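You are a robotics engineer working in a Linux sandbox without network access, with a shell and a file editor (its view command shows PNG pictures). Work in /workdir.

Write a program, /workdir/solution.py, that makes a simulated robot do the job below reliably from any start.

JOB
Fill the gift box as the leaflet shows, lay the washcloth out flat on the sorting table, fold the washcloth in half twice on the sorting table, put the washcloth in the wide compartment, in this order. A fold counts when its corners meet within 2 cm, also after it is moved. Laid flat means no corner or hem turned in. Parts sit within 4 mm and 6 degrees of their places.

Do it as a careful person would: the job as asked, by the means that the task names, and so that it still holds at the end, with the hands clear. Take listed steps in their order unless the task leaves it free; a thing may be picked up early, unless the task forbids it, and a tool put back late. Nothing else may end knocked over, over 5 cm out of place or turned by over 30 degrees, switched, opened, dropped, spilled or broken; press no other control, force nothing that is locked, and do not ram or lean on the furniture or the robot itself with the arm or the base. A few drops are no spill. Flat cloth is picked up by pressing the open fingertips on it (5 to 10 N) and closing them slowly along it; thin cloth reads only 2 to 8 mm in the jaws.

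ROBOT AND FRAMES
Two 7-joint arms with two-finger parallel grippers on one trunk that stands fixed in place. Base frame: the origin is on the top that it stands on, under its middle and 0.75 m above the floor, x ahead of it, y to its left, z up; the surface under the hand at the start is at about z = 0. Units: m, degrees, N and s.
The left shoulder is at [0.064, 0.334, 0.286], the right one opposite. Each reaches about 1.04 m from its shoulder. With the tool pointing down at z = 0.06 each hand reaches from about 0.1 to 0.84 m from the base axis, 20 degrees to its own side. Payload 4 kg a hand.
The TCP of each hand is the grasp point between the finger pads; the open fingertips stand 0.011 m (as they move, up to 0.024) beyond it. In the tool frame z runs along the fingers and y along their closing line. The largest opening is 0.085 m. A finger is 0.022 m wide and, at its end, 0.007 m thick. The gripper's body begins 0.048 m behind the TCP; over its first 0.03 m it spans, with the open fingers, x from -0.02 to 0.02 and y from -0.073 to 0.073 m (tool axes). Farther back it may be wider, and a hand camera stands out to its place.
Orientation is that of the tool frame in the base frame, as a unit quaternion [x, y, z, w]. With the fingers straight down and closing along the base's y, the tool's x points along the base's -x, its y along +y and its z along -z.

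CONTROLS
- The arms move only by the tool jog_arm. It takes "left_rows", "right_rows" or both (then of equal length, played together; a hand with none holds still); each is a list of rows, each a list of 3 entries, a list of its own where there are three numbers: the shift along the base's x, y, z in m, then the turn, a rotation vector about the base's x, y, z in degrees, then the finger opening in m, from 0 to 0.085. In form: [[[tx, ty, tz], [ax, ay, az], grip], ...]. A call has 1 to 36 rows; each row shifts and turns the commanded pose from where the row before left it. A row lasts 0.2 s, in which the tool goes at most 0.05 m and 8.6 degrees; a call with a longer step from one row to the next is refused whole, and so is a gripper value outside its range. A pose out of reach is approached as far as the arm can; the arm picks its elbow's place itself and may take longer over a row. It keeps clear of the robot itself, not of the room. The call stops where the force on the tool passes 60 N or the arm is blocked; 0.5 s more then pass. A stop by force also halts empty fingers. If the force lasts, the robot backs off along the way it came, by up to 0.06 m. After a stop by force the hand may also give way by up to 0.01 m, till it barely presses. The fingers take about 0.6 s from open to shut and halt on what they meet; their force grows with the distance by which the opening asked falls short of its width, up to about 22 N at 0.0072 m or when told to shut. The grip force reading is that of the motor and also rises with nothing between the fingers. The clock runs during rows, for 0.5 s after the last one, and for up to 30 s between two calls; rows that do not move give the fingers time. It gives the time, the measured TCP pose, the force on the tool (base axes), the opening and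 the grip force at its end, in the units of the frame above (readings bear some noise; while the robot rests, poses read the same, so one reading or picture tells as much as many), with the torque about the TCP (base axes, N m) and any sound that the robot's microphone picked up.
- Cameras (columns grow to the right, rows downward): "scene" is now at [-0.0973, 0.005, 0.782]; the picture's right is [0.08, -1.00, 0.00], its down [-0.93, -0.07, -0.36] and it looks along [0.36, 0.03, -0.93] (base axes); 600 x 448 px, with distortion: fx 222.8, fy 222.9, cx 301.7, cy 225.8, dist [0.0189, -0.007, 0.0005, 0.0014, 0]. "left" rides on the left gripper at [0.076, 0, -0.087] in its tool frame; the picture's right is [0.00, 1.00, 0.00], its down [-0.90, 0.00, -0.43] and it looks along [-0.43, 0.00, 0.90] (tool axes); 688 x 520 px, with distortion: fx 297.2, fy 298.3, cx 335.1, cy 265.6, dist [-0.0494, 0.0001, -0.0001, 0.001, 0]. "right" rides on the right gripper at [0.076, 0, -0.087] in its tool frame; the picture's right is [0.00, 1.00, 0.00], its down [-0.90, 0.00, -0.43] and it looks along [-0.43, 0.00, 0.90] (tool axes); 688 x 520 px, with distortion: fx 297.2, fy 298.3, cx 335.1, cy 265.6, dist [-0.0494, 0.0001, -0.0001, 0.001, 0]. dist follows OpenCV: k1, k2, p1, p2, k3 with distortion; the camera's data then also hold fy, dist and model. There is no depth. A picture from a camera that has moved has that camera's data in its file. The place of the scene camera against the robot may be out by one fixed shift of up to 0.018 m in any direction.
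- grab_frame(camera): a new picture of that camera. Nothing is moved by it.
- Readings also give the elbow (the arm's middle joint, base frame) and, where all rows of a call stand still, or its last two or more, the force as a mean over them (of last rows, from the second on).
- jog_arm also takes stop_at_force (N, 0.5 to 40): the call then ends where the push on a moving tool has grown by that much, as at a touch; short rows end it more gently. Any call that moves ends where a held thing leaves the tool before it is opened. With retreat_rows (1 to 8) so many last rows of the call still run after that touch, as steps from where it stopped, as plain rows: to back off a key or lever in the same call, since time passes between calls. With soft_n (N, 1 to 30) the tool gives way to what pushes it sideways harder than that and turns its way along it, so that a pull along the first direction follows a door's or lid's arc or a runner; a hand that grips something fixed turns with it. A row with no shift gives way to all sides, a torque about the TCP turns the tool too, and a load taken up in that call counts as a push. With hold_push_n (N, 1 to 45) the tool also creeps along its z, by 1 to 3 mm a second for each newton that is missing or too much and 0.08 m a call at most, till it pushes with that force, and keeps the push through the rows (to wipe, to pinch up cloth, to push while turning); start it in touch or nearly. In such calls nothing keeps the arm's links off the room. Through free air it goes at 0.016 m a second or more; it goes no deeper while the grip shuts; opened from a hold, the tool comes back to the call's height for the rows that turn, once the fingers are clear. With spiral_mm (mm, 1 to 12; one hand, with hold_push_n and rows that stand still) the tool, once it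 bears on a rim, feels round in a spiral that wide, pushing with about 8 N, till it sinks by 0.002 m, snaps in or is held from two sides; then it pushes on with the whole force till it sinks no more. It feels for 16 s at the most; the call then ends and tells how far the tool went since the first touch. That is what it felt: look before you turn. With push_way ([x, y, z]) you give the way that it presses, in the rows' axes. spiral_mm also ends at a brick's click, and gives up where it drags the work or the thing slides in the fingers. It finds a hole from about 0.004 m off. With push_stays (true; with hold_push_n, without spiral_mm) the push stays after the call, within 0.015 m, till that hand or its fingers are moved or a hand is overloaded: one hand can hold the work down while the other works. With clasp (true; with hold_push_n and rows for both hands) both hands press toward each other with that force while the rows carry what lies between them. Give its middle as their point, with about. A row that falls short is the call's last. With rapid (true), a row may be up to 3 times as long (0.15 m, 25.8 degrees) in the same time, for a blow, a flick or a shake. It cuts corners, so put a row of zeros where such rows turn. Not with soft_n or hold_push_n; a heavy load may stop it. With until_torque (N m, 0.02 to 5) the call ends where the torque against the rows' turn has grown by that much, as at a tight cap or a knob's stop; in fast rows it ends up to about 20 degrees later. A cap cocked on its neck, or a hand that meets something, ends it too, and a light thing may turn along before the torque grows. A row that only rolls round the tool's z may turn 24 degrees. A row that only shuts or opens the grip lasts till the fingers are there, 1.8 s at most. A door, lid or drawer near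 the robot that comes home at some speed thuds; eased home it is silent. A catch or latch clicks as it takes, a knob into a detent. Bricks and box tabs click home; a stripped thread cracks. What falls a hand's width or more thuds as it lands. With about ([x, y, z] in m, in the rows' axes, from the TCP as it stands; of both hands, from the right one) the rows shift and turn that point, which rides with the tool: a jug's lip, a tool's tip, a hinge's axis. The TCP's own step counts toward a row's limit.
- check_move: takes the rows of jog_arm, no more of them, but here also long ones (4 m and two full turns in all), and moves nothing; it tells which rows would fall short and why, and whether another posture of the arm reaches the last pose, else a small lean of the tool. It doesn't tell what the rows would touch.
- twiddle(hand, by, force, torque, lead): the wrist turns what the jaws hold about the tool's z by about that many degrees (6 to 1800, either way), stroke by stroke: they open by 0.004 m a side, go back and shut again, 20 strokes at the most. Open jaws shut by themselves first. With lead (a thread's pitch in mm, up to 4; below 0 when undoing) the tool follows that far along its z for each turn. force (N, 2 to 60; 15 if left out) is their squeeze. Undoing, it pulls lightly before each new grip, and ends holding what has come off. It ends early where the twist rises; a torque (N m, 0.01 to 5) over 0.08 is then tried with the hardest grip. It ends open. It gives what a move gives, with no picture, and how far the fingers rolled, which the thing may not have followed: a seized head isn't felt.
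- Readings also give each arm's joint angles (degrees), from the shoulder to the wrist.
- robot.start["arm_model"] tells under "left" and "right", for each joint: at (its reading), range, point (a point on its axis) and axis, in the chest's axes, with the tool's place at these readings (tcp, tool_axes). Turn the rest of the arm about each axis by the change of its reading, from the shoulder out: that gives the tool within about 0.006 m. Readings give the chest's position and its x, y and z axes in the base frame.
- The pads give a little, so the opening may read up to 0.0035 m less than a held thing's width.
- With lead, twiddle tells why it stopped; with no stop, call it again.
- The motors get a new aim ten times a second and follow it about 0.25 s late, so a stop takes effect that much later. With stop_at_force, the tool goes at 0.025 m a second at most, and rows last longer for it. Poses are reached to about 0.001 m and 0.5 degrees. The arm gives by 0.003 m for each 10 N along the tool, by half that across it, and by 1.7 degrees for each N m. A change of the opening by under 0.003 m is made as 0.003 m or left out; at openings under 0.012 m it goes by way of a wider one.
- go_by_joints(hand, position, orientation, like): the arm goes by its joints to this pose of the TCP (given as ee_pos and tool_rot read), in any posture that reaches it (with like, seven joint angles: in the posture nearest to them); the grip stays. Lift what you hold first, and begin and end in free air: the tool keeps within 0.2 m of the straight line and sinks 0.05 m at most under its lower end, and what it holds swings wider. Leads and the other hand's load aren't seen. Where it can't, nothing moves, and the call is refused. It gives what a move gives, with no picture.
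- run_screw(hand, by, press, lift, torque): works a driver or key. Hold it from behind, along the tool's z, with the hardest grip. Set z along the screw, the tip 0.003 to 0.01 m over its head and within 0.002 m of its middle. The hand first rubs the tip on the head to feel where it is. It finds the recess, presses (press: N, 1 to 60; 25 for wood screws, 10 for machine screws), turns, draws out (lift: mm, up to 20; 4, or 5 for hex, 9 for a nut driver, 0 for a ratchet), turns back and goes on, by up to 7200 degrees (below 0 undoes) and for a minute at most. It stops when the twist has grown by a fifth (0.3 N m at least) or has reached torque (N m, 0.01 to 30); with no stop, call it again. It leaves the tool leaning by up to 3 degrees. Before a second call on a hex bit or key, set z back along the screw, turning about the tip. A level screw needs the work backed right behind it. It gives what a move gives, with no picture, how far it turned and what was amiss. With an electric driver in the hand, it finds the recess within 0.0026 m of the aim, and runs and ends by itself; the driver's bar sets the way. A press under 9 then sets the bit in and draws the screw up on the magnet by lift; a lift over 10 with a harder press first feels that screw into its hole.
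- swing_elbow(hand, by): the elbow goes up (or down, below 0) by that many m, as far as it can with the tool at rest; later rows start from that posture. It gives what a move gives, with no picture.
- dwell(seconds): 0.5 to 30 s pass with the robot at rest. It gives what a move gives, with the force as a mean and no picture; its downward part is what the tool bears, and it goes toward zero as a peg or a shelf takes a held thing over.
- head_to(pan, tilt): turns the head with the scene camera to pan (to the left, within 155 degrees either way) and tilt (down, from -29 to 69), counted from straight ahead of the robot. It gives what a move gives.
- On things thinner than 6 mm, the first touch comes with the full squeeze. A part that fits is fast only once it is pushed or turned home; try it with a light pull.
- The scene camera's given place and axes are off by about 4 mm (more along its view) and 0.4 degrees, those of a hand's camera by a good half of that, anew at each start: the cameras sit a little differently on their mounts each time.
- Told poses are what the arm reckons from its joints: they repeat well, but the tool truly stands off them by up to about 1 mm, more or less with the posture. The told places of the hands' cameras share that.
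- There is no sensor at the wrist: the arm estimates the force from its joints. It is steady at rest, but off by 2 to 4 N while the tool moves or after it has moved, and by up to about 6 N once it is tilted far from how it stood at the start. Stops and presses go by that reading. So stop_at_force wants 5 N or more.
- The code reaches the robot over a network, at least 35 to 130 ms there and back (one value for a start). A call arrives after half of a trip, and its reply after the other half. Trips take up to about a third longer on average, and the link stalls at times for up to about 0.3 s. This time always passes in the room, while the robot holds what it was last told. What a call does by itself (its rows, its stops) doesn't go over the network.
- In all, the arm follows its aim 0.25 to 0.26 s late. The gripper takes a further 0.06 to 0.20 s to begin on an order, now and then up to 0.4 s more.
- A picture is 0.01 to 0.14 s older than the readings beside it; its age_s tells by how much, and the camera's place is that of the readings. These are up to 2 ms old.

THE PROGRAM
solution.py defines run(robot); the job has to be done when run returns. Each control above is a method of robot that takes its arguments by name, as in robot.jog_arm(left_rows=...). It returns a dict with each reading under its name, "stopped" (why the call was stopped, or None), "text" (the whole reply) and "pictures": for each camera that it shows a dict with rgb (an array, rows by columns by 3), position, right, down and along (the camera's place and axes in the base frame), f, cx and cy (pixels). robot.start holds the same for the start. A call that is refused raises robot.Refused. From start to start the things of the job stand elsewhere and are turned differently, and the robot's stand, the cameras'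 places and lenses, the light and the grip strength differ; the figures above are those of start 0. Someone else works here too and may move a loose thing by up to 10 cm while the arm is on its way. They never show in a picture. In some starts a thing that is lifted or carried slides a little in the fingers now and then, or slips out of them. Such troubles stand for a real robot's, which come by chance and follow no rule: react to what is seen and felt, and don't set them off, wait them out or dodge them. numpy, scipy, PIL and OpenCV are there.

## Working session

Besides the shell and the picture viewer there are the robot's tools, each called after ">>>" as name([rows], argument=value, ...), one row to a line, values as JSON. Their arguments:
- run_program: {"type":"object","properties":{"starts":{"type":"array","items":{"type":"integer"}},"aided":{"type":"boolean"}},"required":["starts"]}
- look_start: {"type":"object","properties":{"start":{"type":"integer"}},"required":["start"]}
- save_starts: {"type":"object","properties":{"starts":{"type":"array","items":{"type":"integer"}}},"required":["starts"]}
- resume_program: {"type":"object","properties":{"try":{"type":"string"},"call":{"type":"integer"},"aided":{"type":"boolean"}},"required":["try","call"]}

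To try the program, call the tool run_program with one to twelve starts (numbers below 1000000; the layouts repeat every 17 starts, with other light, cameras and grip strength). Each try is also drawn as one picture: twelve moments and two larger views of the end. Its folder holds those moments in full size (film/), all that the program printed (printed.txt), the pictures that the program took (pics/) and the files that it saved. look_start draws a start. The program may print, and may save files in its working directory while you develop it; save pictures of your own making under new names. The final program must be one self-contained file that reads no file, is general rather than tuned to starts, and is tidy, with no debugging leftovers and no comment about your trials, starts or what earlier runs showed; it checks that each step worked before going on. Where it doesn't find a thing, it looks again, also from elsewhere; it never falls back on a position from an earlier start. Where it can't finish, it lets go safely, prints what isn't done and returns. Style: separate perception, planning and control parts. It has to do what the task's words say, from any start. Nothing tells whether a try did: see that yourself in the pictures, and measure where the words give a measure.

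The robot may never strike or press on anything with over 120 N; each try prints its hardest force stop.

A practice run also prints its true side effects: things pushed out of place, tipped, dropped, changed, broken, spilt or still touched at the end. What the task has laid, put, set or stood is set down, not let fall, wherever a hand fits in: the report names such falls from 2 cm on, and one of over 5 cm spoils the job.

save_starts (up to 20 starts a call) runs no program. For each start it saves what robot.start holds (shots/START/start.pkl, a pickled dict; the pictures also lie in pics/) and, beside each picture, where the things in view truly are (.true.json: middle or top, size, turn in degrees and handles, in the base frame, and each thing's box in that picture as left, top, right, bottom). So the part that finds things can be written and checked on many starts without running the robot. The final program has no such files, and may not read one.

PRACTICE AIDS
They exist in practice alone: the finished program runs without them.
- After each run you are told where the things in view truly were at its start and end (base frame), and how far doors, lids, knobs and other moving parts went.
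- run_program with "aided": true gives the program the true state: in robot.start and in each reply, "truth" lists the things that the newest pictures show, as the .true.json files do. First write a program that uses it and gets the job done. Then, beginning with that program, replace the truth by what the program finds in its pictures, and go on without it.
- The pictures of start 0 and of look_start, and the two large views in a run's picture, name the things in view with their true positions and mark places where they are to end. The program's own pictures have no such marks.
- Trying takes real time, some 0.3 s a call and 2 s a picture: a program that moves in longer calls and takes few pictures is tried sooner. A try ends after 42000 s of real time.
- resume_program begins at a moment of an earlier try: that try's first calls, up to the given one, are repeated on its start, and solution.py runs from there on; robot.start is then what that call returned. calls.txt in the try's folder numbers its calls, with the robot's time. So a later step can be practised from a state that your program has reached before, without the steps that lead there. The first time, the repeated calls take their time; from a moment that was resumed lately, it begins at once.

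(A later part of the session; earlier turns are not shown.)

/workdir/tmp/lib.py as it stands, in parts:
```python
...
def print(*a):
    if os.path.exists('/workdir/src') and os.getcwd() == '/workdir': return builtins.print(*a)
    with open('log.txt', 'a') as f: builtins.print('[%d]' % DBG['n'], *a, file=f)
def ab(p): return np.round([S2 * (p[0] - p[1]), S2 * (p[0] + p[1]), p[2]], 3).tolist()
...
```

>>> run_program(starts=[259,260,261,262,263,264,265,266,267,268,269,270], aided=false)

```text
start 259: the program ran to its end; ended at 1650 s after 828 calls; force stops 0; side effects: none; picture: runs/165_start259/film.png
truly, at the start (base frame, m): long strip middle [0.495, -0.481, 0.028], turned -45.0 degrees; short strip middle [0.424, -0.552, 0.028], turned -45.0 degrees; short strip middle [0.46, -0.516, 0.028], turned -45.0 degrees; pink jar middle [0.383, -0.598, 0.04], turned -7.0 degrees; yellow jar middle [0.382, -0.704, 0.04], turned -57.0 degrees; green jar middle [0.33, -0.544, 0.04], turned -32.0 degrees; purple jar middle [0.255, -0.61, 0.04], turned -39.0 degrees; orange jar middle [0.436, -0.651, 0.04], turned 18.0 degrees; blue jar middle [0.329, -0.651, 0.04], turned -82.0 degrees; washcloth middle [0.009, -0.158, 0.021], its own corners [[0.045, -0.189, 0.003], [-0.006, -0.085, 0.007], [-0.056, -0.184, 0.033], [0.035, -0.26, 0.003]], 28% lying open; sorting table top [0.292, -0.189, 0.0], turned -45.0 degrees; wide compartment top [0.295, -0.381, 0.01], turned -45.0 degrees; gift leaflet middle [0.394, -0.053, 0.133], turned -59.0 degrees; gift box middle [0.257, -0.419, 0.031], turned -45.0 degrees; gift board middle [0.336, -0.499, 0.01], turned -45.0 degrees
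truly, at the end (base frame, m): pink jar middle [0.174, -0.423, 0.043], turned -8.0 degrees; yellow jar middle [0.213, -0.464, 0.043], turned -57.0 degrees; green jar middle [0.255, -0.505, 0.043], turned -48.0 degrees; washcloth middle [0.293, -0.354, 0.023], its own corners [[0.292, -0.269, 0.031], [0.299, -0.269, 0.026], [0.301, -0.271, 0.019], [0.293, -0.268, 0.013]], 25% lying open; sorting table top [0.292, -0.189, 0.0], turned -45.0 degrees; wide compartment top [0.295, -0.383, 0.01], turned -45.0 degrees; gift box middle [0.257, -0.421, 0.031], turned -45.0 degrees; gift board middle [0.335, -0.5, 0.01], turned -45.0 degrees; gift leaflet middle [0.415, -0.039, 0.133], turned -58.0 degrees
The short strip needs another try: it does not go in
Flattening starts over: stopped in row 18 (left hand): the held thing left the tool; the commanded pose is now the measured one
Flattening starts over: stopped in row 12 (left hand): the held thing left the tool; the commanded pose is now the measured one
Flattening starts over: no side corner landed in the open
Flattening starts over: the cloth slipped out of the fingers
Flattening starts over: the cloth slipped out of the fingers
Flattening starts over: no side corner landed in the open
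Flattening starts over: the right arm fell short
Done: the box is filled and the folded washcloth lies in its wide compartment.

start 260: the program ran to its end; ended at 637 s after 369 calls; force stops 0; side effects: none; picture: runs/165_start260/film.png
truly, at the start (base frame, m): long strip middle [0.566, -0.481, 0.028], turned -45.0 degrees; short strip middle [0.495, -0.551, 0.028], turned -45.0 degrees; short strip middle [0.531, -0.516, 0.028], turned -45.0 degrees; pink jar middle [0.453, -0.597, 0.04], turned -7.0 degrees; yellow jar middle [0.438, -0.725, 0.04], turned 116.0 degrees; green jar middle [0.4, -0.544, 0.04], turned -32.0 degrees; purple jar middle [0.347, -0.598, 0.04], turned -107.0 degrees; orange jar middle [0.507, -0.65, 0.04], turned 18.0 degrees; blue jar middle [0.4, -0.651, 0.04], turned -82.0 degrees; washcloth middle [0.15, -0.116, 0.02], its own corners [[0.182, -0.159, 0.003], [0.171, -0.043, 0.003], [0.082, -0.111, 0.027], [0.125, -0.224, 0.003]], 32% lying open; sorting table top [0.362, -0.189, 0.0], turned -45.0 degrees; wide compartment top [0.365, -0.381, 0.01], turned -45.0 degrees; gift leaflet middle [0.398, -0.02, 0.133], turned -28.0 degrees; gift box middle [0.328, -0.419, 0.031], turned -45.0 degrees; gift board middle [0.407, -0.498, 0.01], turned -45.0 degrees
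truly, at the end (base frame, m): long strip middle [0.266, -0.482, 0.03], turned -45.0 degrees; short strip middle [0.245, -0.462, 0.03], turned -135.0 degrees; short strip middle [0.286, -0.503, 0.03], turned -135.0 degrees; pink jar middle [0.244, -0.422, 0.043], turned -8.0 degrees; yellow jar middle [0.286, -0.464, 0.043], turned 116.0 degrees; green jar middle [0.324, -0.504, 0.043], turned -33.0 degrees; purple jar middle [0.207, -0.461, 0.043], turned -108.0 degrees; orange jar middle [0.247, -0.5, 0.043], turned 17.0 degrees; washcloth middle [0.362, -0.355, 0.022], its own corners [[0.366, -0.266, 0.025], [0.367, -0.267, 0.018], [0.363, -0.269, 0.013], [0.355, -0.276, 0.032]], 25% lying open; sorting table top [0.362, -0.189, 0.0], turned -45.0 degrees; wide compartment top [0.366, -0.383, 0.01], turned -45.0 degrees; gift box middle [0.328, -0.421, 0.031], turned -45.0 degrees; gift board middle [0.407, -0.499, 0.01], turned -45.0 degrees; gift leaflet middle [0.41, -0.006, 0.133], turned -31.0 degrees
The short strip needs another try: it does not go in
Done: the box is filled and the folded washcloth lies in its wide compartment.

start 261: the program ran to its end; ended at 1387 s after 744 calls; force stops 0; side effects: none; picture: runs/165_start261/film.png
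truly, at the start (base frame, m): long strip middle [0.566, -0.481, 0.028], turned -45.0 degrees; short strip middle [0.495, -0.551, 0.028], turned -45.0 degrees; short strip middle [0.531, -0.516, 0.028], turned -45.0 degrees; pink jar middle [0.453, -0.597, 0.04], turned -7.0 degrees; yellow jar middle [0.468, -0.716, 0.04], turned 130.0 degrees; green jar middle [0.4, -0.544, 0.04], turned -32.0 degrees; purple jar middle [0.347, -0.598, 0.04], turned -107.0 degrees; orange jar middle [0.507, -0.65, 0.04], turned 18.0 degrees; blue jar middle [0.4, -0.651, 0.04], turned -82.0 degrees; washcloth middle [0.132, -0.18, 0.022], its own corners [[0.159, -0.218, 0.003], [0.134, -0.101, 0.007], [0.063, -0.196, 0.032], [0.135, -0.285, 0.003]], 27% lying open; sorting table top [0.362, -0.189, 0.0], turned -45.0 degrees; wide compartment top [0.365, -0.381, 0.01], turned -45.0 degrees; gift leaflet middle [0.423, -0.079, 0.133], turned -38.0 degrees; gift board middle [0.407, -0.498, 0.01], turned -45.0 degrees; gift box middle [0.328, -0.419, 0.031], turned -45.0 degrees; teal t-shirt middle [0.607, -0.788, 0.037], its own corners (two of the hem, then the upper outer ends) [[0.662, -0.845, 0.002], [0.603, -0.801, 0.001], [0.638, -0.688, 0.001], [0.586, -0.885, 0.001]], the middle of its top edge [0.557, -0.72, 0.005], 19% lying open
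truly, at the end (base frame, m): long strip middle [0.267, -0.481, 0.03], turned -45.0 degrees; short strip middle [0.246, -0.46, 0.03], turned -135.0 degrees; short strip middle [0.288, -0.501, 0.03], turned -135.0 degrees; pink jar middle [0.245, -0.421, 0.043], turned -9.0 degrees; yellow jar middle [0.286, -0.462, 0.043], turned 130.0 degrees; green jar middle [0.326, -0.502, 0.043], turned -33.0 degrees; purple jar middle [0.208, -0.457, 0.043], turned -108.0 degrees; orange jar middle [0.247, -0.499, 0.043], turned 18.0 degrees; washcloth middle [0.362, -0.355, 0.022], its own corners [[0.358, -0.273, 0.032], [0.367, -0.264, 0.028], [0.367, -0.264, 0.022], [0.366, -0.266, 0.013]], 25% lying open; sorting table top [0.362, -0.189, 0.0], turned -45.0 degrees; wide compartment top [0.367, -0.381, 0.01], turned -45.0 degrees; gift box middle [0.329, -0.419, 0.031], turned -45.0 degrees; gift board middle [0.407, -0.498, 0.01], turned -45.0 degrees; gift leaflet middle [0.444, -0.06, 0.133], turned -42.0 degrees
The short strip needs another try: it catches on the rim
Flattening starts over: stopped in row 12 (left hand): the held thing left the tool; the commanded pose is now the measured one
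Flattening starts over: the cloth is no longer where it was seen
Folding starts over: the corners do not meet
Flattening starts over: the hands do not hold the ends of one hem
Done: the box is filled and the folded washcloth lies in its wide compartment.

start 262: the program ran to its end; ended at 600 s after 335 calls; force stops 0; side effects: none; picture: runs/165_start262/film.png
truly, at the start (base frame, m): long strip middle [0.566, -0.481, 0.028], turned -45.0 degrees; short strip middle [0.495, -0.551, 0.028], turned -45.0 degrees; short strip middle [0.531, -0.516, 0.028], turned -45.0 degrees; pink jar middle [0.453, -0.597, 0.04], turned -7.0 degrees; yellow jar middle [0.448, -0.744, 0.04], turned 92.0 degrees; green jar middle [0.4, -0.544, 0.04], turned -32.0 degrees; purple jar middle [0.347, -0.598, 0.04], turned -107.0 degrees; orange jar middle [0.52, -0.681, 0.04], turned 13.0 degrees; blue jar middle [0.4, -0.651, 0.04], turned -82.0 degrees; washcloth middle [0.102, -0.163, 0.021], its own corners [[0.138, -0.197, 0.003], [0.088, -0.089, 0.007], [0.032, -0.189, 0.031], [0.129, -0.264, 0.003]], 28% lying open; sorting table top [0.362, -0.189, 0.0], turned -45.0 degrees; wide compartment top [0.365, -0.381, 0.01], turned -45.0 degrees; gift leaflet middle [0.497, -0.071, 0.133], turned -33.0 degrees; gift box middle [0.328, -0.419, 0.031], turned -45.0 degrees; gift board middle [0.407, -0.498, 0.01], turned -45.0 degrees
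truly, at the end (base frame, m): long strip middle [0.265, -0.483, 0.03], turned -45.0 degrees; short strip middle [0.244, -0.463, 0.03], turned -135.0 degrees; short strip middle [0.285, -0.504, 0.03], turned -135.0 degrees; pink jar middle [0.243, -0.423, 0.043], turned -7.0 degrees; yellow jar middle [0.285, -0.465, 0.043], turned 95.0 degrees; green jar middle [0.324, -0.505, 0.043], turned -33.0 degrees; purple jar middle [0.206, -0.46, 0.043], turned -108.0 degrees; orange jar middle [0.246, -0.502, 0.043], turned 13.0 degrees; washcloth middle [0.363, -0.354, 0.023], its own corners [[0.363, -0.272, 0.013], [0.349, -0.282, 0.013], [0.364, -0.268, 0.038], [0.362, -0.269, 0.017]], 24% lying open; sorting table top [0.362, -0.189, 0.0], turned -45.0 degrees; wide compartment top [0.365, -0.383, 0.01], turned -45.0 degrees; gift box middle [0.327, -0.421, 0.031], turned -45.0 degrees; gift board middle [0.406, -0.499, 0.01], turned -45.0 degrees; gift leaflet middle [0.497, -0.071, 0.133], turned -33.0 degrees
truly, parts that move: right drawer of the table slides from 0 (shut) to 310 (open) mm: 0 at the start, 0 to 0 on the way, 0 at the end
Done: the box is filled and the folded washcloth lies in its wide compartment.

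start 263: the program ran to its end; ended at 955 s after 534 calls; force stops 0; side effects: none; picture: runs/165_start263/film.png
truly, at the start (base frame, m): long strip middle [0.566, -0.481, 0.028], turned -45.0 degrees; short strip middle [0.495, -0.552, 0.028], turned -45.0 degrees; short strip middle [0.53, -0.516, 0.028], turned -45.0 degrees; pink jar middle [0.453, -0.598, 0.04], turned -7.0 degrees; yellow jar middle [0.453, -0.704, 0.04], turned -57.0 degrees; green jar middle [0.4, -0.544, 0.04], turned -32.0 degrees; purple jar middle [0.346, -0.598, 0.04], turned -107.0 degrees; orange jar middle [0.506, -0.651, 0.04], turned 18.0 degrees; blue jar middle [0.4, -0.651, 0.04], turned -82.0 degrees; washcloth middle [0.035, -0.143, 0.021], its own corners [[0.072, -0.173, 0.003], [0.021, -0.069, 0.006], [-0.032, -0.168, 0.031], [0.06, -0.244, 0.003]], 29% lying open; sorting table top [0.362, -0.189, 0.0], turned -45.0 degrees; wide compartment top [0.365, -0.381, 0.01], turned -45.0 degrees; gift leaflet middle [0.406, -0.056, 0.133], turned -34.0 degrees; gift board middle [0.407, -0.499, 0.01], turned -45.0 degrees; gift box middle [0.327, -0.419, 0.031], turned -45.0 degrees; teal t-shirt middle [0.606, -0.788, 0.037], its own corners (two of the hem, then the upper outer ends) [[0.662, -0.845, 0.002], [0.602, -0.801, 0.001], [0.638, -0.688, 0.001], [0.586, -0.885, 0.001]], the middle of its top edge [0.556, -0.72, 0.005], 19% lying open
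truly, at the end (base frame, m): long strip middle [0.266, -0.482, 0.03], turned -45.0 degrees; short strip middle [0.246, -0.461, 0.03], turned -136.0 degrees; short strip middle [0.287, -0.503, 0.03], turned -135.0 degrees; pink jar middle [0.244, -0.422, 0.043], turned -8.0 degrees; yellow jar middle [0.285, -0.463, 0.043], turned -57.0 degrees; green jar middle [0.325, -0.504, 0.043], turned -33.0 degrees; purple jar middle [0.208, -0.46, 0.043], turned -108.0 degrees; orange jar middle [0.245, -0.499, 0.043], turned 17.0 degrees; washcloth middle [0.359, -0.356, 0.023], its own corners [[0.368, -0.266, 0.025], [0.356, -0.275, 0.037], [0.357, -0.274, 0.013], [0.366, -0.269, 0.018]], 25% lying open; sorting table top [0.362, -0.189, 0.0], turned -45.0 degrees; wide compartment top [0.366, -0.383, 0.01], turned -45.0 degrees; gift box middle [0.328, -0.42, 0.031], turned -45.0 degrees; gift board middle [0.406, -0.499, 0.01], turned -45.0 degrees; gift leaflet middle [0.426, -0.037, 0.133], turned -39.0 degrees
Flattening starts over: no side corner landed in the open
Folding starts over: the corners do not meet
Done: the box is filled and the folded washcloth lies in its wide compartment.

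start 264: the program ran to its end; ended at 1654 s after 928 calls; force stops 0; side effects: none; picture: runs/165_start264/film.png
truly, at the start (base frame, m): long strip middle [0.566, -0.481, 0.028], turned -45.0 degrees; short strip middle [0.495, -0.551, 0.028], turned -45.0 degrees; short strip middle [0.531, -0.516, 0.028], turned -45.0 degrees; pink jar middle [0.453, -0.597, 0.04], turned -7.0 degrees; yellow jar middle [0.484, -0.734, 0.038], turned 150.0 degrees; green jar middle [0.4, -0.544, 0.04], turned -32.0 degrees; purple jar middle [0.347, -0.598, 0.04], turned -107.0 degrees; orange jar middle [0.507, -0.65, 0.04], turned 18.0 degrees; blue jar middle [0.4, -0.651, 0.04], turned -82.0 degrees; washcloth middle [0.15, -0.12, 0.019], its own corners [[0.178, -0.162, 0.003], [0.169, -0.047, 0.003], [0.058, -0.013, 0.023], [0.115, -0.224, 0.003]], 36% lying open; sorting table top [0.362, -0.189, 0.0], turned -45.0 degrees; wide compartment top [0.365, -0.381, 0.01], turned -45.0 degrees; gift leaflet middle [0.383, -0.046, 0.133], turned -49.0 degrees; gift box middle [0.328, -0.419, 0.031], turned -45.0 degrees; gift board middle [0.407, -0.498, 0.01], turned -45.0 degrees
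truly, at the end (base frame, m): long strip middle [0.269, -0.479, 0.03], turned -45.0 degrees; short strip middle [0.249, -0.459, 0.03], turned -135.0 degrees; short strip middle [0.29, -0.5, 0.03], turned -135.0 degrees; pink jar middle [0.247, -0.418, 0.043], turned -7.0 degrees; yellow jar middle [0.288, -0.46, 0.043], turned 164.0 degrees; purple jar middle [0.21, -0.456, 0.043], turned -108.0 degrees; orange jar middle [0.249, -0.497, 0.043], turned 17.0 degrees; washcloth middle [0.365, -0.351, 0.024], its own corners [[0.368, -0.264, 0.013], [0.359, -0.272, 0.028], [0.37, -0.262, 0.026], [0.372, -0.269, 0.019]], 24% lying open; sorting table top [0.362, -0.189, 0.0], turned -45.0 degrees; wide compartment top [0.369, -0.38, 0.01], turned -45.0 degrees; gift box middle [0.331, -0.417, 0.031], turned -45.0 degrees; gift board middle [0.408, -0.497, 0.01], turned -45.0 degrees; gift leaflet middle [0.404, -0.027, 0.133], turned -49.0 degrees
Flattening starts over: stopped in row 18 (right hand): the held thing left the tool; the commanded pose is now the measured one
Folding starts over: the corners do not meet
Flattening starts over: no side corner landed in the open
Flattening starts over: no side corner landed in the open
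Flattening starts over: the hands do not hold the ends of one hem
Flattening starts over: stopped in row 17 (left hand): the held thing left the tool; the commanded pose is now the measured one
Folding starts over: the corners do not meet
Done: the box is filled and the folded washcloth lies in its wide compartment.

start 265: the program ran to its end; ended at 1234 s after 689 calls; force stops 0; side effects: none; picture: runs/165_start265/film.png
truly, at the start (base frame, m): long strip middle [0.566, -0.481, 0.028], turned -45.0 degrees; short strip middle [0.495, -0.551, 0.028], turned -45.0 degrees; short strip middle [0.531, -0.516, 0.028], turned -45.0 degrees; pink jar middle [0.453, -0.597, 0.04], turned -7.0 degrees; yellow jar middle [0.43, -0.751, 0.037], turned -131.0 degrees; green jar middle [0.401, -0.532, 0.04], turned 62.0 degrees; purple jar middle [0.347, -0.598, 0.04], turned -107.0 degrees; orange jar middle [0.525, -0.646, 0.04], turned -172.0 degrees; blue jar middle [0.4, -0.651, 0.04], turned -82.0 degrees; washcloth middle [0.131, -0.104, 0.022], its own corners [[0.163, -0.136, 0.003], [0.133, -0.027, 0.007], [0.06, -0.112, 0.032], [0.133, -0.212, 0.003]], 28% lying open; sorting table top [0.362, -0.189, 0.0], turned -45.0 degrees; wide compartment top [0.365, -0.381, 0.01], turned -45.0 degrees; gift board middle [0.407, -0.498, 0.01], turned -45.0 degrees; gift leaflet middle [0.436, -0.08, 0.133], turned -58.0 degrees; gift box middle [0.328, -0.419, 0.031], turned -45.0 degrees; teal t-shirt middle [0.607, -0.788, 0.037], its own corners (two of the hem, then the upper outer ends) [[0.662, -0.845, 0.002], [0.603, -0.801, 0.001], [0.638, -0.688, 0.001], [0.586, -0.885, 0.001]], the middle of its top edge [0.557, -0.72, 0.005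], 19% lying open
truly, at the end (base frame, m): long strip middle [0.264, -0.483, 0.03], turned -45.0 degrees; short strip middle [0.244, -0.462, 0.03], turned -135.0 degrees; short strip middle [0.285, -0.504, 0.03], turned -135.0 degrees; pink jar middle [0.242, -0.423, 0.043], turned -8.0 degrees; yellow jar middle [0.285, -0.465, 0.043], turned -128.0 degrees; green jar middle [0.323, -0.505, 0.043], turned 62.0 degrees; purple jar middle [0.206, -0.461, 0.043], turned -108.0 degrees; orange jar middle [0.244, -0.501, 0.043], turned -172.0 degrees; blue jar middle [0.287, -0.545, 0.043], turned -80.0 degrees; washcloth middle [0.362, -0.354, 0.024], its own corners [[0.364, -0.267, 0.034], [0.36, -0.27, 0.022], [0.356, -0.275, 0.018], [0.356, -0.274, 0.013]], 24% lying open; sorting table top [0.362, -0.189, 0.0], turned -45.0 degrees; wide compartment top [0.365, -0.383, 0.01], turned -45.0 degrees; gift box middle [0.327, -0.421, 0.031], turned -45.0 degrees; gift board middle [0.406, -0.499, 0.01], turned -45.0 degrees; gift leaflet middle [0.436, -0.08, 0.133], turned -58.0 degrees
truly, parts that move: right drawer of the table slides from 0 (shut) to 310 (open) mm: 0 at the start, 0 to 0 on the way, 0 at the end
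Folding starts over: the corners do not meet
Flattening starts over: no side corner landed in the open
Folding starts over: the corners do not meet
Flattening starts over: stopped in row 11 (left hand): the held thing left the tool; the commanded pose is now the measured one
Flattening starts over: stopped in row 17 (left hand): the held thing left the tool; the commanded pose is now the measured one
Done: the box is filled and the folded washcloth lies in its wide compartment.

start 266: the program ran to its end; ended at 636 s after 370 calls; force stops 0; side effects: none; picture: runs/165_start266/film.png
truly, at the start (base frame, m): long strip middle [0.566, -0.481, 0.028], turned -45.0 degrees; short strip middle [0.495, -0.551, 0.028], turned -45.0 degrees; short strip middle [0.531, -0.516, 0.028], turned -45.0 degrees; pink jar middle [0.453, -0.597, 0.04], turned -7.0 degrees; yellow jar middle [0.453, -0.704, 0.04], turned -57.0 degrees; green jar middle [0.4, -0.544, 0.04], turned -32.0 degrees; purple jar middle [0.347, -0.598, 0.04], turned -107.0 degrees; orange jar middle [0.525, -0.655, 0.04], turned -140.0 degrees; blue jar middle [0.4, -0.651, 0.04], turned -82.0 degrees; washcloth middle [0.112, -0.118, 0.021], its own corners [[0.148, -0.15, 0.003], [0.105, -0.043, 0.007], [0.041, -0.136, 0.032], [0.122, -0.224, 0.003]], 28% lying open; sorting table top [0.362, -0.189, 0.0], turned -45.0 degrees; wide compartment top [0.365, -0.381, 0.01], turned -45.0 degrees; gift leaflet middle [0.394, -0.023, 0.133], turned -41.0 degrees; gift board middle [0.407, -0.498, 0.01], turned -45.0 degrees; gift box middle [0.328, -0.419, 0.031], turned -45.0 degrees; teal t-shirt middle [0.607, -0.788, 0.037], its own corners (two of the hem, then the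 upper outer ends) [[0.662, -0.845, 0.002], [0.603, -0.801, 0.001], [0.638, -0.688, 0.001], [0.586, -0.885, 0.001]], the middle of its top edge [0.557, -0.72, 0.005], 19% lying open
truly, at the end (base frame, m): long strip middle [0.266, -0.482, 0.03], turned -45.0 degrees; short strip middle [0.246, -0.461, 0.03], turned -138.0 degrees; short strip middle [0.286, -0.503, 0.03], turned -135.0 degrees; pink jar middle [0.243, -0.423, 0.043], turned -8.0 degrees; yellow jar middle [0.285, -0.463, 0.043], turned -57.0 degrees; green jar middle [0.326, -0.504, 0.043], turned -33.0 degrees; purple jar middle [0.207, -0.46, 0.043], turned -107.0 degrees; orange jar middle [0.247, -0.501, 0.043], turned -141.0 degrees; washcloth middle [0.36, -0.355, 0.022], its own corners [[0.368, -0.266, 0.018], [0.361, -0.27, 0.013], [0.357, -0.274, 0.031], [0.365, -0.265, 0.024]], 26% lying open; sorting table top [0.362, -0.189, 0.0], turned -45.0 degrees; wide compartment top [0.366, -0.383, 0.01], turned -45.0 degrees; gift box middle [0.328, -0.42, 0.031], turned -45.0 degrees; gift board middle [0.407, -0.498, 0.01], turned -45.0 degrees; gift leaflet middle [0.394, -0.023, 0.133], turned -41.0 degrees
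The green jar needs another try: stopped in row 4 (right hand): the held thing left the tool; the commanded pose is now the measured one
Done: the box is filled and the folded washcloth lies in its wide compartment.

start 267: the program ran to its end; ended at 1107 s after 606 calls; force stops 0; side effects: none; picture: runs/165_start267/film.png
truly, at the start (base frame, m): long strip middle [0.566, -0.481, 0.028], turned -45.0 degrees; short strip middle [0.495, -0.552, 0.028], turned -45.0 degrees; short strip middle [0.53, -0.516, 0.028], turned -45.0 degrees; pink jar middle [0.453, -0.598, 0.04], turned -7.0 degrees; yellow jar middle [0.443, -0.74, 0.04], turned 160.0 degrees; green jar middle [0.4, -0.544, 0.04], turned -32.0 degrees; purple jar middle [0.346, -0.598, 0.04], turned -107.0 degrees; orange jar middle [0.506, -0.651, 0.04], turned 18.0 degrees; blue jar middle [0.4, -0.651, 0.04], turned -82.0 degrees; washcloth middle [0.127, -0.142, 0.024], its own corners [[0.15, -0.178, 0.003], [0.137, -0.063, 0.009], [0.148, -0.159, 0.062], [0.085, -0.244, 0.003]], 25% lying open; sorting table top [0.362, -0.189, 0.0], turned -45.0 degrees; wide compartment top [0.365, -0.381, 0.01], turned -45.0 degrees; gift leaflet middle [0.398, -0.046, 0.133], turned -53.0 degrees; gift board middle [0.407, -0.499, 0.01], turned -45.0 degrees; gift box middle [0.327, -0.419, 0.031], turned -45.0 degrees
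truly, at the end (base frame, m): long strip middle [0.264, -0.484, 0.03], turned -45.0 degrees; short strip middle [0.243, -0.463, 0.03], turned -135.0 degrees; short strip middle [0.284, -0.505, 0.03], turned -135.0 degrees; pink jar middle [0.24, -0.423, 0.043], turned -7.0 degrees; yellow jar middle [0.283, -0.465, 0.043], turned 164.0 degrees; green jar middle [0.323, -0.506, 0.043], turned -33.0 degrees; purple jar middle [0.205, -0.462, 0.043], turned -108.0 degrees; orange jar middle [0.244, -0.502, 0.043], turned 14.0 degrees; blue jar middle [0.286, -0.545, 0.043], turned -85.0 degrees; washcloth middle [0.357, -0.356, 0.023], its own corners [[0.37, -0.272, 0.019], [0.364, -0.266, 0.026], [0.359, -0.272, 0.031], [0.36, -0.272, 0.013]], 25% lying open; sorting table top [0.362, -0.189, 0.0], turned -45.0 degrees; wide compartment top [0.364, -0.384, 0.01], turned -45.0 degrees; gift box middle [0.326, -0.422, 0.031], turned -45.0 degrees; gift board middle [0.406, -0.499, 0.01], turned -45.0 degrees; gift leaflet middle [0.411, -0.036, 0.133], turned -52.0 degrees
truly, parts that move: right drawer of the table slides from 0 (shut) to 310 (open) mm: 0 at the start, 0 to 0 on the way, 0 at the end
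Flattening starts over: stopped in row 12 (right hand): the held thing left the tool; the commanded pose is now the measured one
Flattening starts over: no side corner landed in the open
Flattening starts over: the left arm fell short
Flattening starts over: no side corner landed in the open
Done: the box is filled and the folded washcloth lies in its wide compartment.

start 268: the program ran to its end; ended at 686 s after 393 calls; force stops 0; side effects: none; picture: runs/165_start268/film.png
truly, at the start (base frame, m): long strip middle [0.566, -0.481, 0.028], turned -45.0 degrees; short strip middle [0.495, -0.552, 0.028], turned -45.0 degrees; short strip middle [0.53, -0.516, 0.028], turned -45.0 degrees; pink jar middle [0.453, -0.598, 0.04], turned -7.0 degrees; yellow jar middle [0.463, -0.733, 0.04], turned 175.0 degrees; green jar middle [0.4, -0.544, 0.04], turned -32.0 degrees; purple jar middle [0.346, -0.598, 0.04], turned -107.0 degrees; orange jar middle [0.506, -0.651, 0.04], turned 18.0 degrees; blue jar middle [0.4, -0.651, 0.04], turned -82.0 degrees; washcloth middle [0.051, -0.156, 0.02], its own corners [[0.089, -0.192, 0.003], [0.041, -0.083, 0.004], [-0.072, -0.096, 0.009], [0.063, -0.267, 0.003]], 34% lying open; sorting table top [0.362, -0.189, 0.0], turned -45.0 degrees; wide compartment top [0.365, -0.381, 0.01], turned -45.0 degrees; gift leaflet middle [0.384, -0.025, 0.133], turned -39.0 degrees
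truly, at the end (base frame, m): long strip middle [0.268, -0.481, 0.03], turned -45.0 degrees; short strip middle [0.247, -0.461, 0.03], turned -134.0 degrees; pink jar middle [0.246, -0.42, 0.043], turned -8.0 degrees; yellow jar middle [0.285, -0.461, 0.043], turned 173.0 degrees; purple jar middle [0.209, -0.459, 0.043], turned -108.0 degrees; washcloth middle [0.36, -0.357, 0.023], its own corners [[0.366, -0.265, 0.025], [0.354, -0.277, 0.033], [0.358, -0.274, 0.013], [0.36, -0.271, 0.018]], 27% lying open; sorting table top [0.362, -0.189, 0.0], turned -45.0 degrees; wide compartment top [0.367, -0.382, 0.01], turned -45.0 degrees; gift box middle [0.329, -0.419, 0.031], turned -45.0 degrees; gift board middle [0.407, -0.499, 0.01], turned -45.0 degrees; gift leaflet middle [0.395, -0.015, 0.133], turned -40.0 degrees
Folding starts over: stopped in row 12 (left hand): the held thing left the tool; the commanded pose is now the measured one
Done: the box is filled and the folded washcloth lies in its wide compartment.

start 269: the program ran to its end; ended at 1559 s after 827 calls; force stops 0; side effects: none; picture: runs/165_start269/film.png
truly, at the start (base frame, m): long strip middle [0.566, -0.481, 0.028], turned -45.0 degrees; short strip middle [0.495, -0.551, 0.028], turned -45.0 degrees; short strip middle [0.531, -0.516, 0.028], turned -45.0 degrees; pink jar middle [0.443, -0.591, 0.04], turned -44.0 degrees; yellow jar middle [0.465, -0.754, 0.037], turned -105.0 degrees; green jar middle [0.388, -0.539, 0.04], turned 53.0 degrees; purple jar middle [0.347, -0.598, 0.04], turned -107.0 degrees; orange jar middle [0.507, -0.65, 0.04], turned 18.0 degrees; blue jar middle [0.4, -0.651, 0.04], turned -82.0 degrees; washcloth middle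 [0.119, -0.148, 0.022], its own corners [[0.148, -0.187, 0.003], [0.133, -0.07, 0.007], [0.044, -0.151, 0.035], [0.115, -0.256, 0.003]], 30% lying open; sorting table top [0.362, -0.189, 0.0], turned -45.0 degrees; wide compartment top [0.365, -0.381, 0.01], turned -45.0 degrees; gift leaflet middle [0.446, -0.11, 0.133], turned -56.0 degrees; gift box middle [0.328, -0.419, 0.031], turned -45.0 degrees; gift board middle [0.407, -0.498, 0.01], turned -45.0 degrees
truly, at the end (base frame, m): long strip middle [0.266, -0.48, 0.03], turned -45.0 degrees; short strip middle [0.246, -0.46, 0.03], turned -135.0 degrees; short strip middle [0.287, -0.501, 0.03], turned -135.0 degrees; pink jar middle [0.246, -0.422, 0.043], turned -45.0 degrees; yellow jar middle [0.286, -0.462, 0.043], turned -88.0 degrees; green jar middle [0.326, -0.503, 0.043], turned 52.0 degrees; purple jar middle [0.207, -0.458, 0.043], turned -108.0 degrees; orange jar middle [0.247, -0.498, 0.043], turned 17.0 degrees; blue jar middle [0.288, -0.542, 0.043], turned -80.0 degrees; washcloth middle [0.362, -0.354, 0.022], its own corners [[0.359, -0.273, 0.037], [0.366, -0.266, 0.012], [0.369, -0.266, 0.017], [0.366, -0.265, 0.025]], 25% lying open; sorting table top [0.362, -0.189, 0.0], turned -45.0 degrees; wide compartment top [0.367, -0.382, 0.01], turned -45.0 degrees; gift box middle [0.329, -0.419, 0.031], turned -45.0 degrees; gift board middle [0.407, -0.498, 0.01], turned -45.0 degrees; gift leaflet middle [0.46, -0.101, 0.133], turned -56.0 degrees
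Folding starts over: stopped in row 4 (right hand): the held thing left the tool; the commanded pose is now the measured one
Folding starts over: the corners do not meet
Flattening starts over: the cloth is no longer where it was seen
Flattening starts over: the cloth slipped out of the fingers
Flattening starts over: no side corner landed in the open
Flattening starts over: the left arm fell short
Flattening starts over: no side corner landed in the open
Done: the box is filled and the folded washcloth lies in its wide compartment.

start 270: the program ran to its end; ended at 1026 s after 568 calls; force stops 0; side effects: none; picture: runs/165_start270/film.png
truly, at the start (base frame, m): long strip middle [0.566, -0.481, 0.028], turned -45.0 degrees; short strip middle [0.495, -0.551, 0.028], turned -45.0 degrees; short strip middle [0.531, -0.516, 0.028], turned -45.0 degrees; pink jar middle [0.453, -0.597, 0.04], turned -7.0 degrees; yellow jar middle [0.468, -0.726, 0.04], turned 151.0 degrees; green jar middle [0.4, -0.544, 0.04], turned -32.0 degrees; purple jar middle [0.347, -0.598, 0.04], turned -107.0 degrees; orange jar middle [0.507, -0.65, 0.04], turned 18.0 degrees; blue jar middle [0.4, -0.651, 0.04], turned -82.0 degrees; washcloth middle [0.074, -0.16, 0.022], its own corners [[0.108, -0.195, 0.003], [0.073, -0.082, 0.006], [0.002, -0.173, 0.032], [0.076, -0.266, 0.003]], 29% lying open; sorting table top [0.362, -0.189, 0.0], turned -45.0 degrees; wide compartment top [0.365, -0.381, 0.01], turned -45.0 degrees; gift leaflet middle [0.462, -0.073, 0.133], turned -45.0 degrees; gift box middle [0.328, -0.419, 0.031], turned -45.0 degrees; gift board middle [0.407, -0.498, 0.01], turned -45.0 degrees
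truly, at the end (base frame, m): long strip middle [0.268, -0.48, 0.03], turned -45.0 degrees; short strip middle [0.247, -0.459, 0.03], turned -134.0 degrees; short strip middle [0.288, -0.5, 0.03], turned -135.0 degrees; pink jar middle [0.246, -0.419, 0.043], turned -9.0 degrees; yellow jar middle [0.287, -0.46, 0.043], turned 147.0 degrees; green jar middle [0.327, -0.501, 0.043], turned -33.0 degrees; purple jar middle [0.208, -0.458, 0.043], turned -108.0 degrees; orange jar middle [0.248, -0.498, 0.043], turned 17.0 degrees; blue jar middle [0.289, -0.541, 0.043], turned -85.0 degrees; washcloth middle [0.36, -0.355, 0.023], its own corners [[0.367, -0.273, 0.036], [0.359, -0.272, 0.012], [0.371, -0.266, 0.013], [0.369, -0.264, 0.021]], 25% lying open; sorting table top [0.362, -0.189, 0.0], turned -45.0 degrees; wide compartment top [0.368, -0.381, 0.01], turned -45.0 degrees; gift box middle [0.33, -0.418, 0.031], turned -45.0 degrees; gift board middle [0.408, -0.498, 0.01], turned -45.0 degrees; gift leaflet middle [0.462, -0.073, 0.133], turned -45.0 degrees
The blue jar needs another try: it is not in the fingers
Flattening starts over: no side corner landed in the open
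Folding starts over: the corners do not meet
Done: the box is filled and the folded washcloth lies in its wide compartment.
```

```bash
cd /workdir; cat tmp/g159.py | head -30; cat tmp/ver.py; cat tmp/ver2.py; ls runs/165_start259
```

```text
import numpy as np
C={247:[[0.363, -0.267, 0.027], [0.356, -0.278, 0.037], [0.356, -0.275, 0.013], [0.357, -0.273, 0.018]],
248:[[0.365, -0.277, 0.039], [0.36, -0.273, 0.012], [0.364, -0.267, 0.017], [0.363, -0.268, 0.029]],
249:[[0.36, -0.271, 0.031], [0.367, -0.265, 0.023], [0.37, -0.269, 0.018], [0.361, -0.27, 0.013]],
250:[[0.36, -0.271, 0.026], [0.361, -0.269, 0.013], [0.38, -0.277, 0.016], [0.369, -0.268, 0.014]],
251:[[0.361, -0.27, 0.03], [0.371, -0.27, 0.024], [0.369, -0.275, 0.018], [0.358, -0.273, 0.012]],
252:[[0.36, -0.271, 0.025], [0.349, -0.281, 0.016], [0.356, -0.275, 0.013], [0.35, -0.28, 0.044]],
253:[[0.365, -0.266, 0.025], [0.367, -0.265, 0.018], [0.366, -0.266, 0.013], [0.354, -0.277, 0.038]],
254:[[0.374, -0.274, 0.018], [0.36, -0.271, 0.013], [0.357, -0.274, 0.035], [0.366, -0.266, 0.026]],
255:[[0.363, -0.276, 0.015], [0.349, -0.282, 0.013], [0.36, -0.271, 0.032], [0.366, -0.267, 0.018]],
256:[[0.359, -0.272, 0.013], [0.357, -0.273, 0.029], [0.366, -0.266, 0.016], [0.368, -0.271, 0.013]],
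258:[[0.298, -0.266, 0.027], [0.296, -0.273, 0.017], [0.288, -0.272, 0.013], [0.287, -0.273, 0.03]]}
S=.5**.5
for k,c in C.items():
    c=np.array(c); c=c[np.argsort(c[:,2])]; ab=np.c_[S*(c[:,0]-c[:,1]),S*(c[:,0]+c[:,1]),c[:,2]]*1e3
    print(k,'xy %.1f 3d %.1f'%(np.linalg.norm((c[:,None]-c[None])[...,:2],axis=2).max()*1e3,np.linalg.norm(c[:,None]-c[None],axis=2).max()*1e3),(ab-[ab[:,0].min(),ab[:,1].max(),0]).round().astype(int).tolist())
exec(open('/workdir/dev/data.py').read())
import json
run=sys.argv[1]
def pic(f):
    p=json.load(open(f[:-4]+'.json')); p['rgb']=cv2.imread(f)[:,:,::-1].copy(); return p
flat,boxes=[],[]
for d in sorted(glob.glob('runs/%s_*'%run)):
    fs=sorted(glob.glob(d+'/pics/*.png'),key=lambda f:int(os.path.basename(f).split('_')[0]))
    room=Room(); room.box=Frame(np.array([0.328,-0.419,0]),-45)
    for f in [f for f in fs if 'left' in f][::-1]:
        v=View(pic(f))
        o=find_cloth(v,room)
        if o is not None and o.whole and o.area>0.06:
            g=Grid(Frame(o.centre,-45),(-0.17,0.17),(-0.17,0.17),0.001); im=v.sample(v.rgb,g.points(0.004))[::-1,:,::-1]
            im=cv2.convertScaleAbs(im,alpha=140/np.median(im.max(2))); cv2.putText(im,d[-3:]+' %.2f'%(o.area/CLOTH_SIDE**2),(5,18),0,0.6,(0,255,255),2); flat.append(im); break
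    f=[f for f in fs if 'right' in f][-4]; v=View(pic(f))
    g=Grid(room.box,(-0.11,0.11),(-0.17,0.17),0.001); im=v.sample(v.rgb,g.points(0.06))[::-1,:,::-1]
    im=cv2.convertScaleAbs(im,alpha=140/np.median(im.max(2))); cv2.putText(im,d[-3:],(5,18),0,0.6,(0,255,255),2); boxes.append(im)
def grid(ims,n):
    ims=ims+[np.zeros_like(ims[0])]*(-len(ims)%n); return np.vstack([np.hstack(ims[i:i+n]) for i in range(0,len(ims),n)])
cv2.imwrite('tmp/a.png',grid(flat,4)); cv2.imwrite('tmp/b.png',grid(boxes,6))
exec(open('/workdir/dev/data.py').read())
import json
run=sys.argv[1]
def pic(f):
    p=json.load(open(f[:-4]+'.json')); p['rgb']=cv2.imread(f)[:,:,::-1].copy(); return p
boxes=[]
for d in sorted(glob.glob('runs/%s_*'%run)):
    fs=sorted(glob.glob(d+'/pics/*.png'),key=lambda f:int(os.path.basename(f).split('_')[0]))
    k=next(i for i in range(20,len(fs)) if 'left' in fs[i]); V=[View(pic(f)) for f in fs[k-2:k]]
    box=Frame(np.array([0.328,-0.419,0]),-45)
    fit=fit_box(V,box,mount_free=True); V=[v.remounted(fit.mount) for v in V]; box=fit.frame
    g=Grid(box,(-0.11,0.11),(-0.16,-0.015),0.00066); v=V[1]; im=v.sample(v.rgb,g.points(0.06))[::-1,:,::-1]
    im=cv2.convertScaleAbs(im,alpha=140/np.median(im.max(2))); cv2.putText(im,d[-3:],(5,18),0,0.6,(0,0,255),2); boxes.append(im)
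    out=[]
    for part in plan_parts([['pink','yellow','green'],['purple','orange','blue']])[1:]:
        goal=part.goal(box)
        if part.colour:
            lid=standing_lid(V,part.colour,goal); out.append(lid and round(1e3*span(lid.origin,goal.origin),1))
        else: out.append('%d deg'%strip_swing(V,goal))
    builtins.print(d[-3:],out)
def grid(ims,n):
    ims=ims+[np.zeros_like(ims[0])]*(-len(ims)%n); return np.vstack([np.hstack(ims[i:i+n]) for i in range(0,len(ims),n)])
cv2.imwrite('tmp/b.png',grid(boxes,4))
calls.txt
film
film.png
pics
printed.txt
solution.py
```

```bash
cd /workdir && cat > tmp/g165.py <<'E'
import numpy as np
C={259:[[0.292, -0.269, 0.031], [0.299, -0.269, 0.026], [0.301, -0.271, 0.019], [0.293, -0.268, 0.013]],
260:[[0.366, -0.266, 0.025], [0.367, -0.267, 0.018], [0.363, -0.269, 0.013], [0.355, -0.276, 0.032]],
261:[[0.358, -0.273, 0.032], [0.367, -0.264, 0.028], [0.367, -0.264, 0.022], [0.366, -0.266, 0.013]],
262:[[0.363, -0.272, 0.013], [0.349, -0.282, 0.013], [0.364, -0.268, 0.038], [0.362, -0.269, 0.017]],
263:[[0.368, -0.266, 0.025], [0.356, -0.275, 0.037], [0.357, -0.274, 0.013], [0.366, -0.269, 0.018]],
264:[[0.368, -0.264, 0.013], [0.359, -0.272, 0.028], [0.37, -0.262, 0.026], [0.372, -0.269, 0.019]],
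265:[[0.364, -0.267, 0.034], [0.36, -0.27, 0.022], [0.356, -0.275, 0.018], [0.356, -0.274, 0.013]],
266:[[0.368, -0.266, 0.018], [0.361, -0.27, 0.013], [0.357, -0.274, 0.031], [0.365, -0.265, 0.024]],
267:[[0.37, -0.272, 0.019], [0.364, -0.266, 0.026], [0.359, -0.272, 0.031], [0.36, -0.272, 0.013]],
268:[[0.366, -0.265, 0.025], [0.354, -0.277, 0.033], [0.358, -0.274, 0.013], [0.36, -0.271, 0.018]],
269:[[0.359, -0.273, 0.037], [0.366, -0.266, 0.012], [0.369, -0.266, 0.017], [0.366, -0.265, 0.025]],
270:[[0.367, -0.273, 0.036], [0.359, -0.272, 0.012], [0.371, -0.266, 0.013], [0.369, -0.264, 0.021]]}
S=.5**.5
for k,c in C.items():
    c=np.array(c); c=c[np.argsort(c[:,2])]; ab=np.c_[S*(c[:,0]-c[:,1]),S*(c[:,0]+c[:,1]),c[:,2]]*1e3
    print(k,'xy %.1f 3d %.1f'%(np.linalg.norm((c[:,None]-c[None])[...,:2],axis=2).max()*1e3,np.linalg.norm(c[:,None]-c[None],axis=2).max()*1e3),(ab-[ab[:,0].min(),ab[:,1].max(),0]).round().astype(int).tolist())
E
python3 tmp/g165.py; python3 tmp/ver.py 165; cp tmp/b.png tmp/b1.png; sed -i "s/box=Frame(np.array(\[0.328,-0.419,0\]),-45)$/box=Frame(np.array([0.257 if d.endswith('259') else 0.328,-0.419,0]),-45)/" tmp/ver2.py; python3 tmp/ver2.py 165
```

```text
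259 xy 9.2 3d 18.1 [[0, -4, 13], [8, 0, 19], [5, 0, 26], [0, -5, 31]]
260 xy 15.0 3d 21.8 [[1, -4, 13], [2, 0, 18], [1, 0, 25], [0, -15, 32]]
261 xy 12.7 3d 21.8 [[1, -2, 13], [0, 0, 22], [0, 0, 28], [0, -13, 32]]
262 xy 20.5 3d 32.3 [[3, -4, 13], [0, -21, 13], [0, -2, 17], [1, 0, 38]]
263 xy 15.0 3d 24.0 [[0, -13, 13], [3, -4, 18], [2, 0, 25], [0, -15, 37]]
264 xy 14.9 3d 19.2 [[1, -3, 13], [7, -4, 19], [1, 0, 26], [0, -15, 28]]
265 xy 11.3 3d 23.5 [[0, -11, 13], [1, -11, 18], [0, -5, 22], [1, 0, 34]]
266 xy 13.6 3d 18.9 [[1, -8, 13], [3, 0, 18], [0, -1, 24], [1, -13, 31]]
267 xy 11.0 3d 18.0 [[1, -7, 13], [8, 0, 19], [0, 0, 26], [1, -8, 31]]
268 xy 17.0 3d 20.6 [[1, -12, 13], [0, -8, 18], [0, 0, 25], [0, -17, 33]]
269 xy 12.2 3d 26.9 [[1, -2, 12], [3, 0, 17], [0, -1, 25], [1, -12, 37]]
270 xy 13.4 3d 25.3 [[0, -13, 12], [4, 0, 13], [1, 0, 21], [6, -8, 36]]
259 ['0 deg', '0 deg', 1.0, 1.8, 1.2, 1.5, 1.0, 0.3]
260 ['0 deg', '0 deg', 0.2, 0.1, 1.2, 1.4, 0.8, 1.3]
261 ['0 deg', '0 deg', 0.8, 0.8, 1.1, 0.9, 1.1, 2.5]
262 ['0 deg', '0 deg', 0.7, 1.3, 1.3, 0.6, 0.9, 1.5]
263 ['-1 deg', '0 deg', 0.8, 0.9, 0.8, 1.4, 2.6, 2.3]
264 ['0 deg', '0 deg', 0.7, 0.8, 1.0, 0.6, 0.8, 2.4]
265 ['0 deg', '0 deg', 1.6, 0.7, 2.0, 0.2, 2.5, 2.6]
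266 ['-3 deg', '0 deg', 1.9, 1.0, 0.7, 0.9, 1.0, 2.0]
267 ['0 deg', '0 deg', 2.3, 1.2, 1.0, 0.6, 1.6, 1.7]
268 ['1 deg', '0 deg', 0.7, 2.8, 1.6, 0.8, 0.5, 1.4]
269 ['0 deg', '0 deg', 0.6, 0.4, 0.3, 0.9, 1.6, 1.6]
270 ['1 deg', '0 deg', 1.3, 0.8, 0.9, 0.2, 1.9, 1.8]
```

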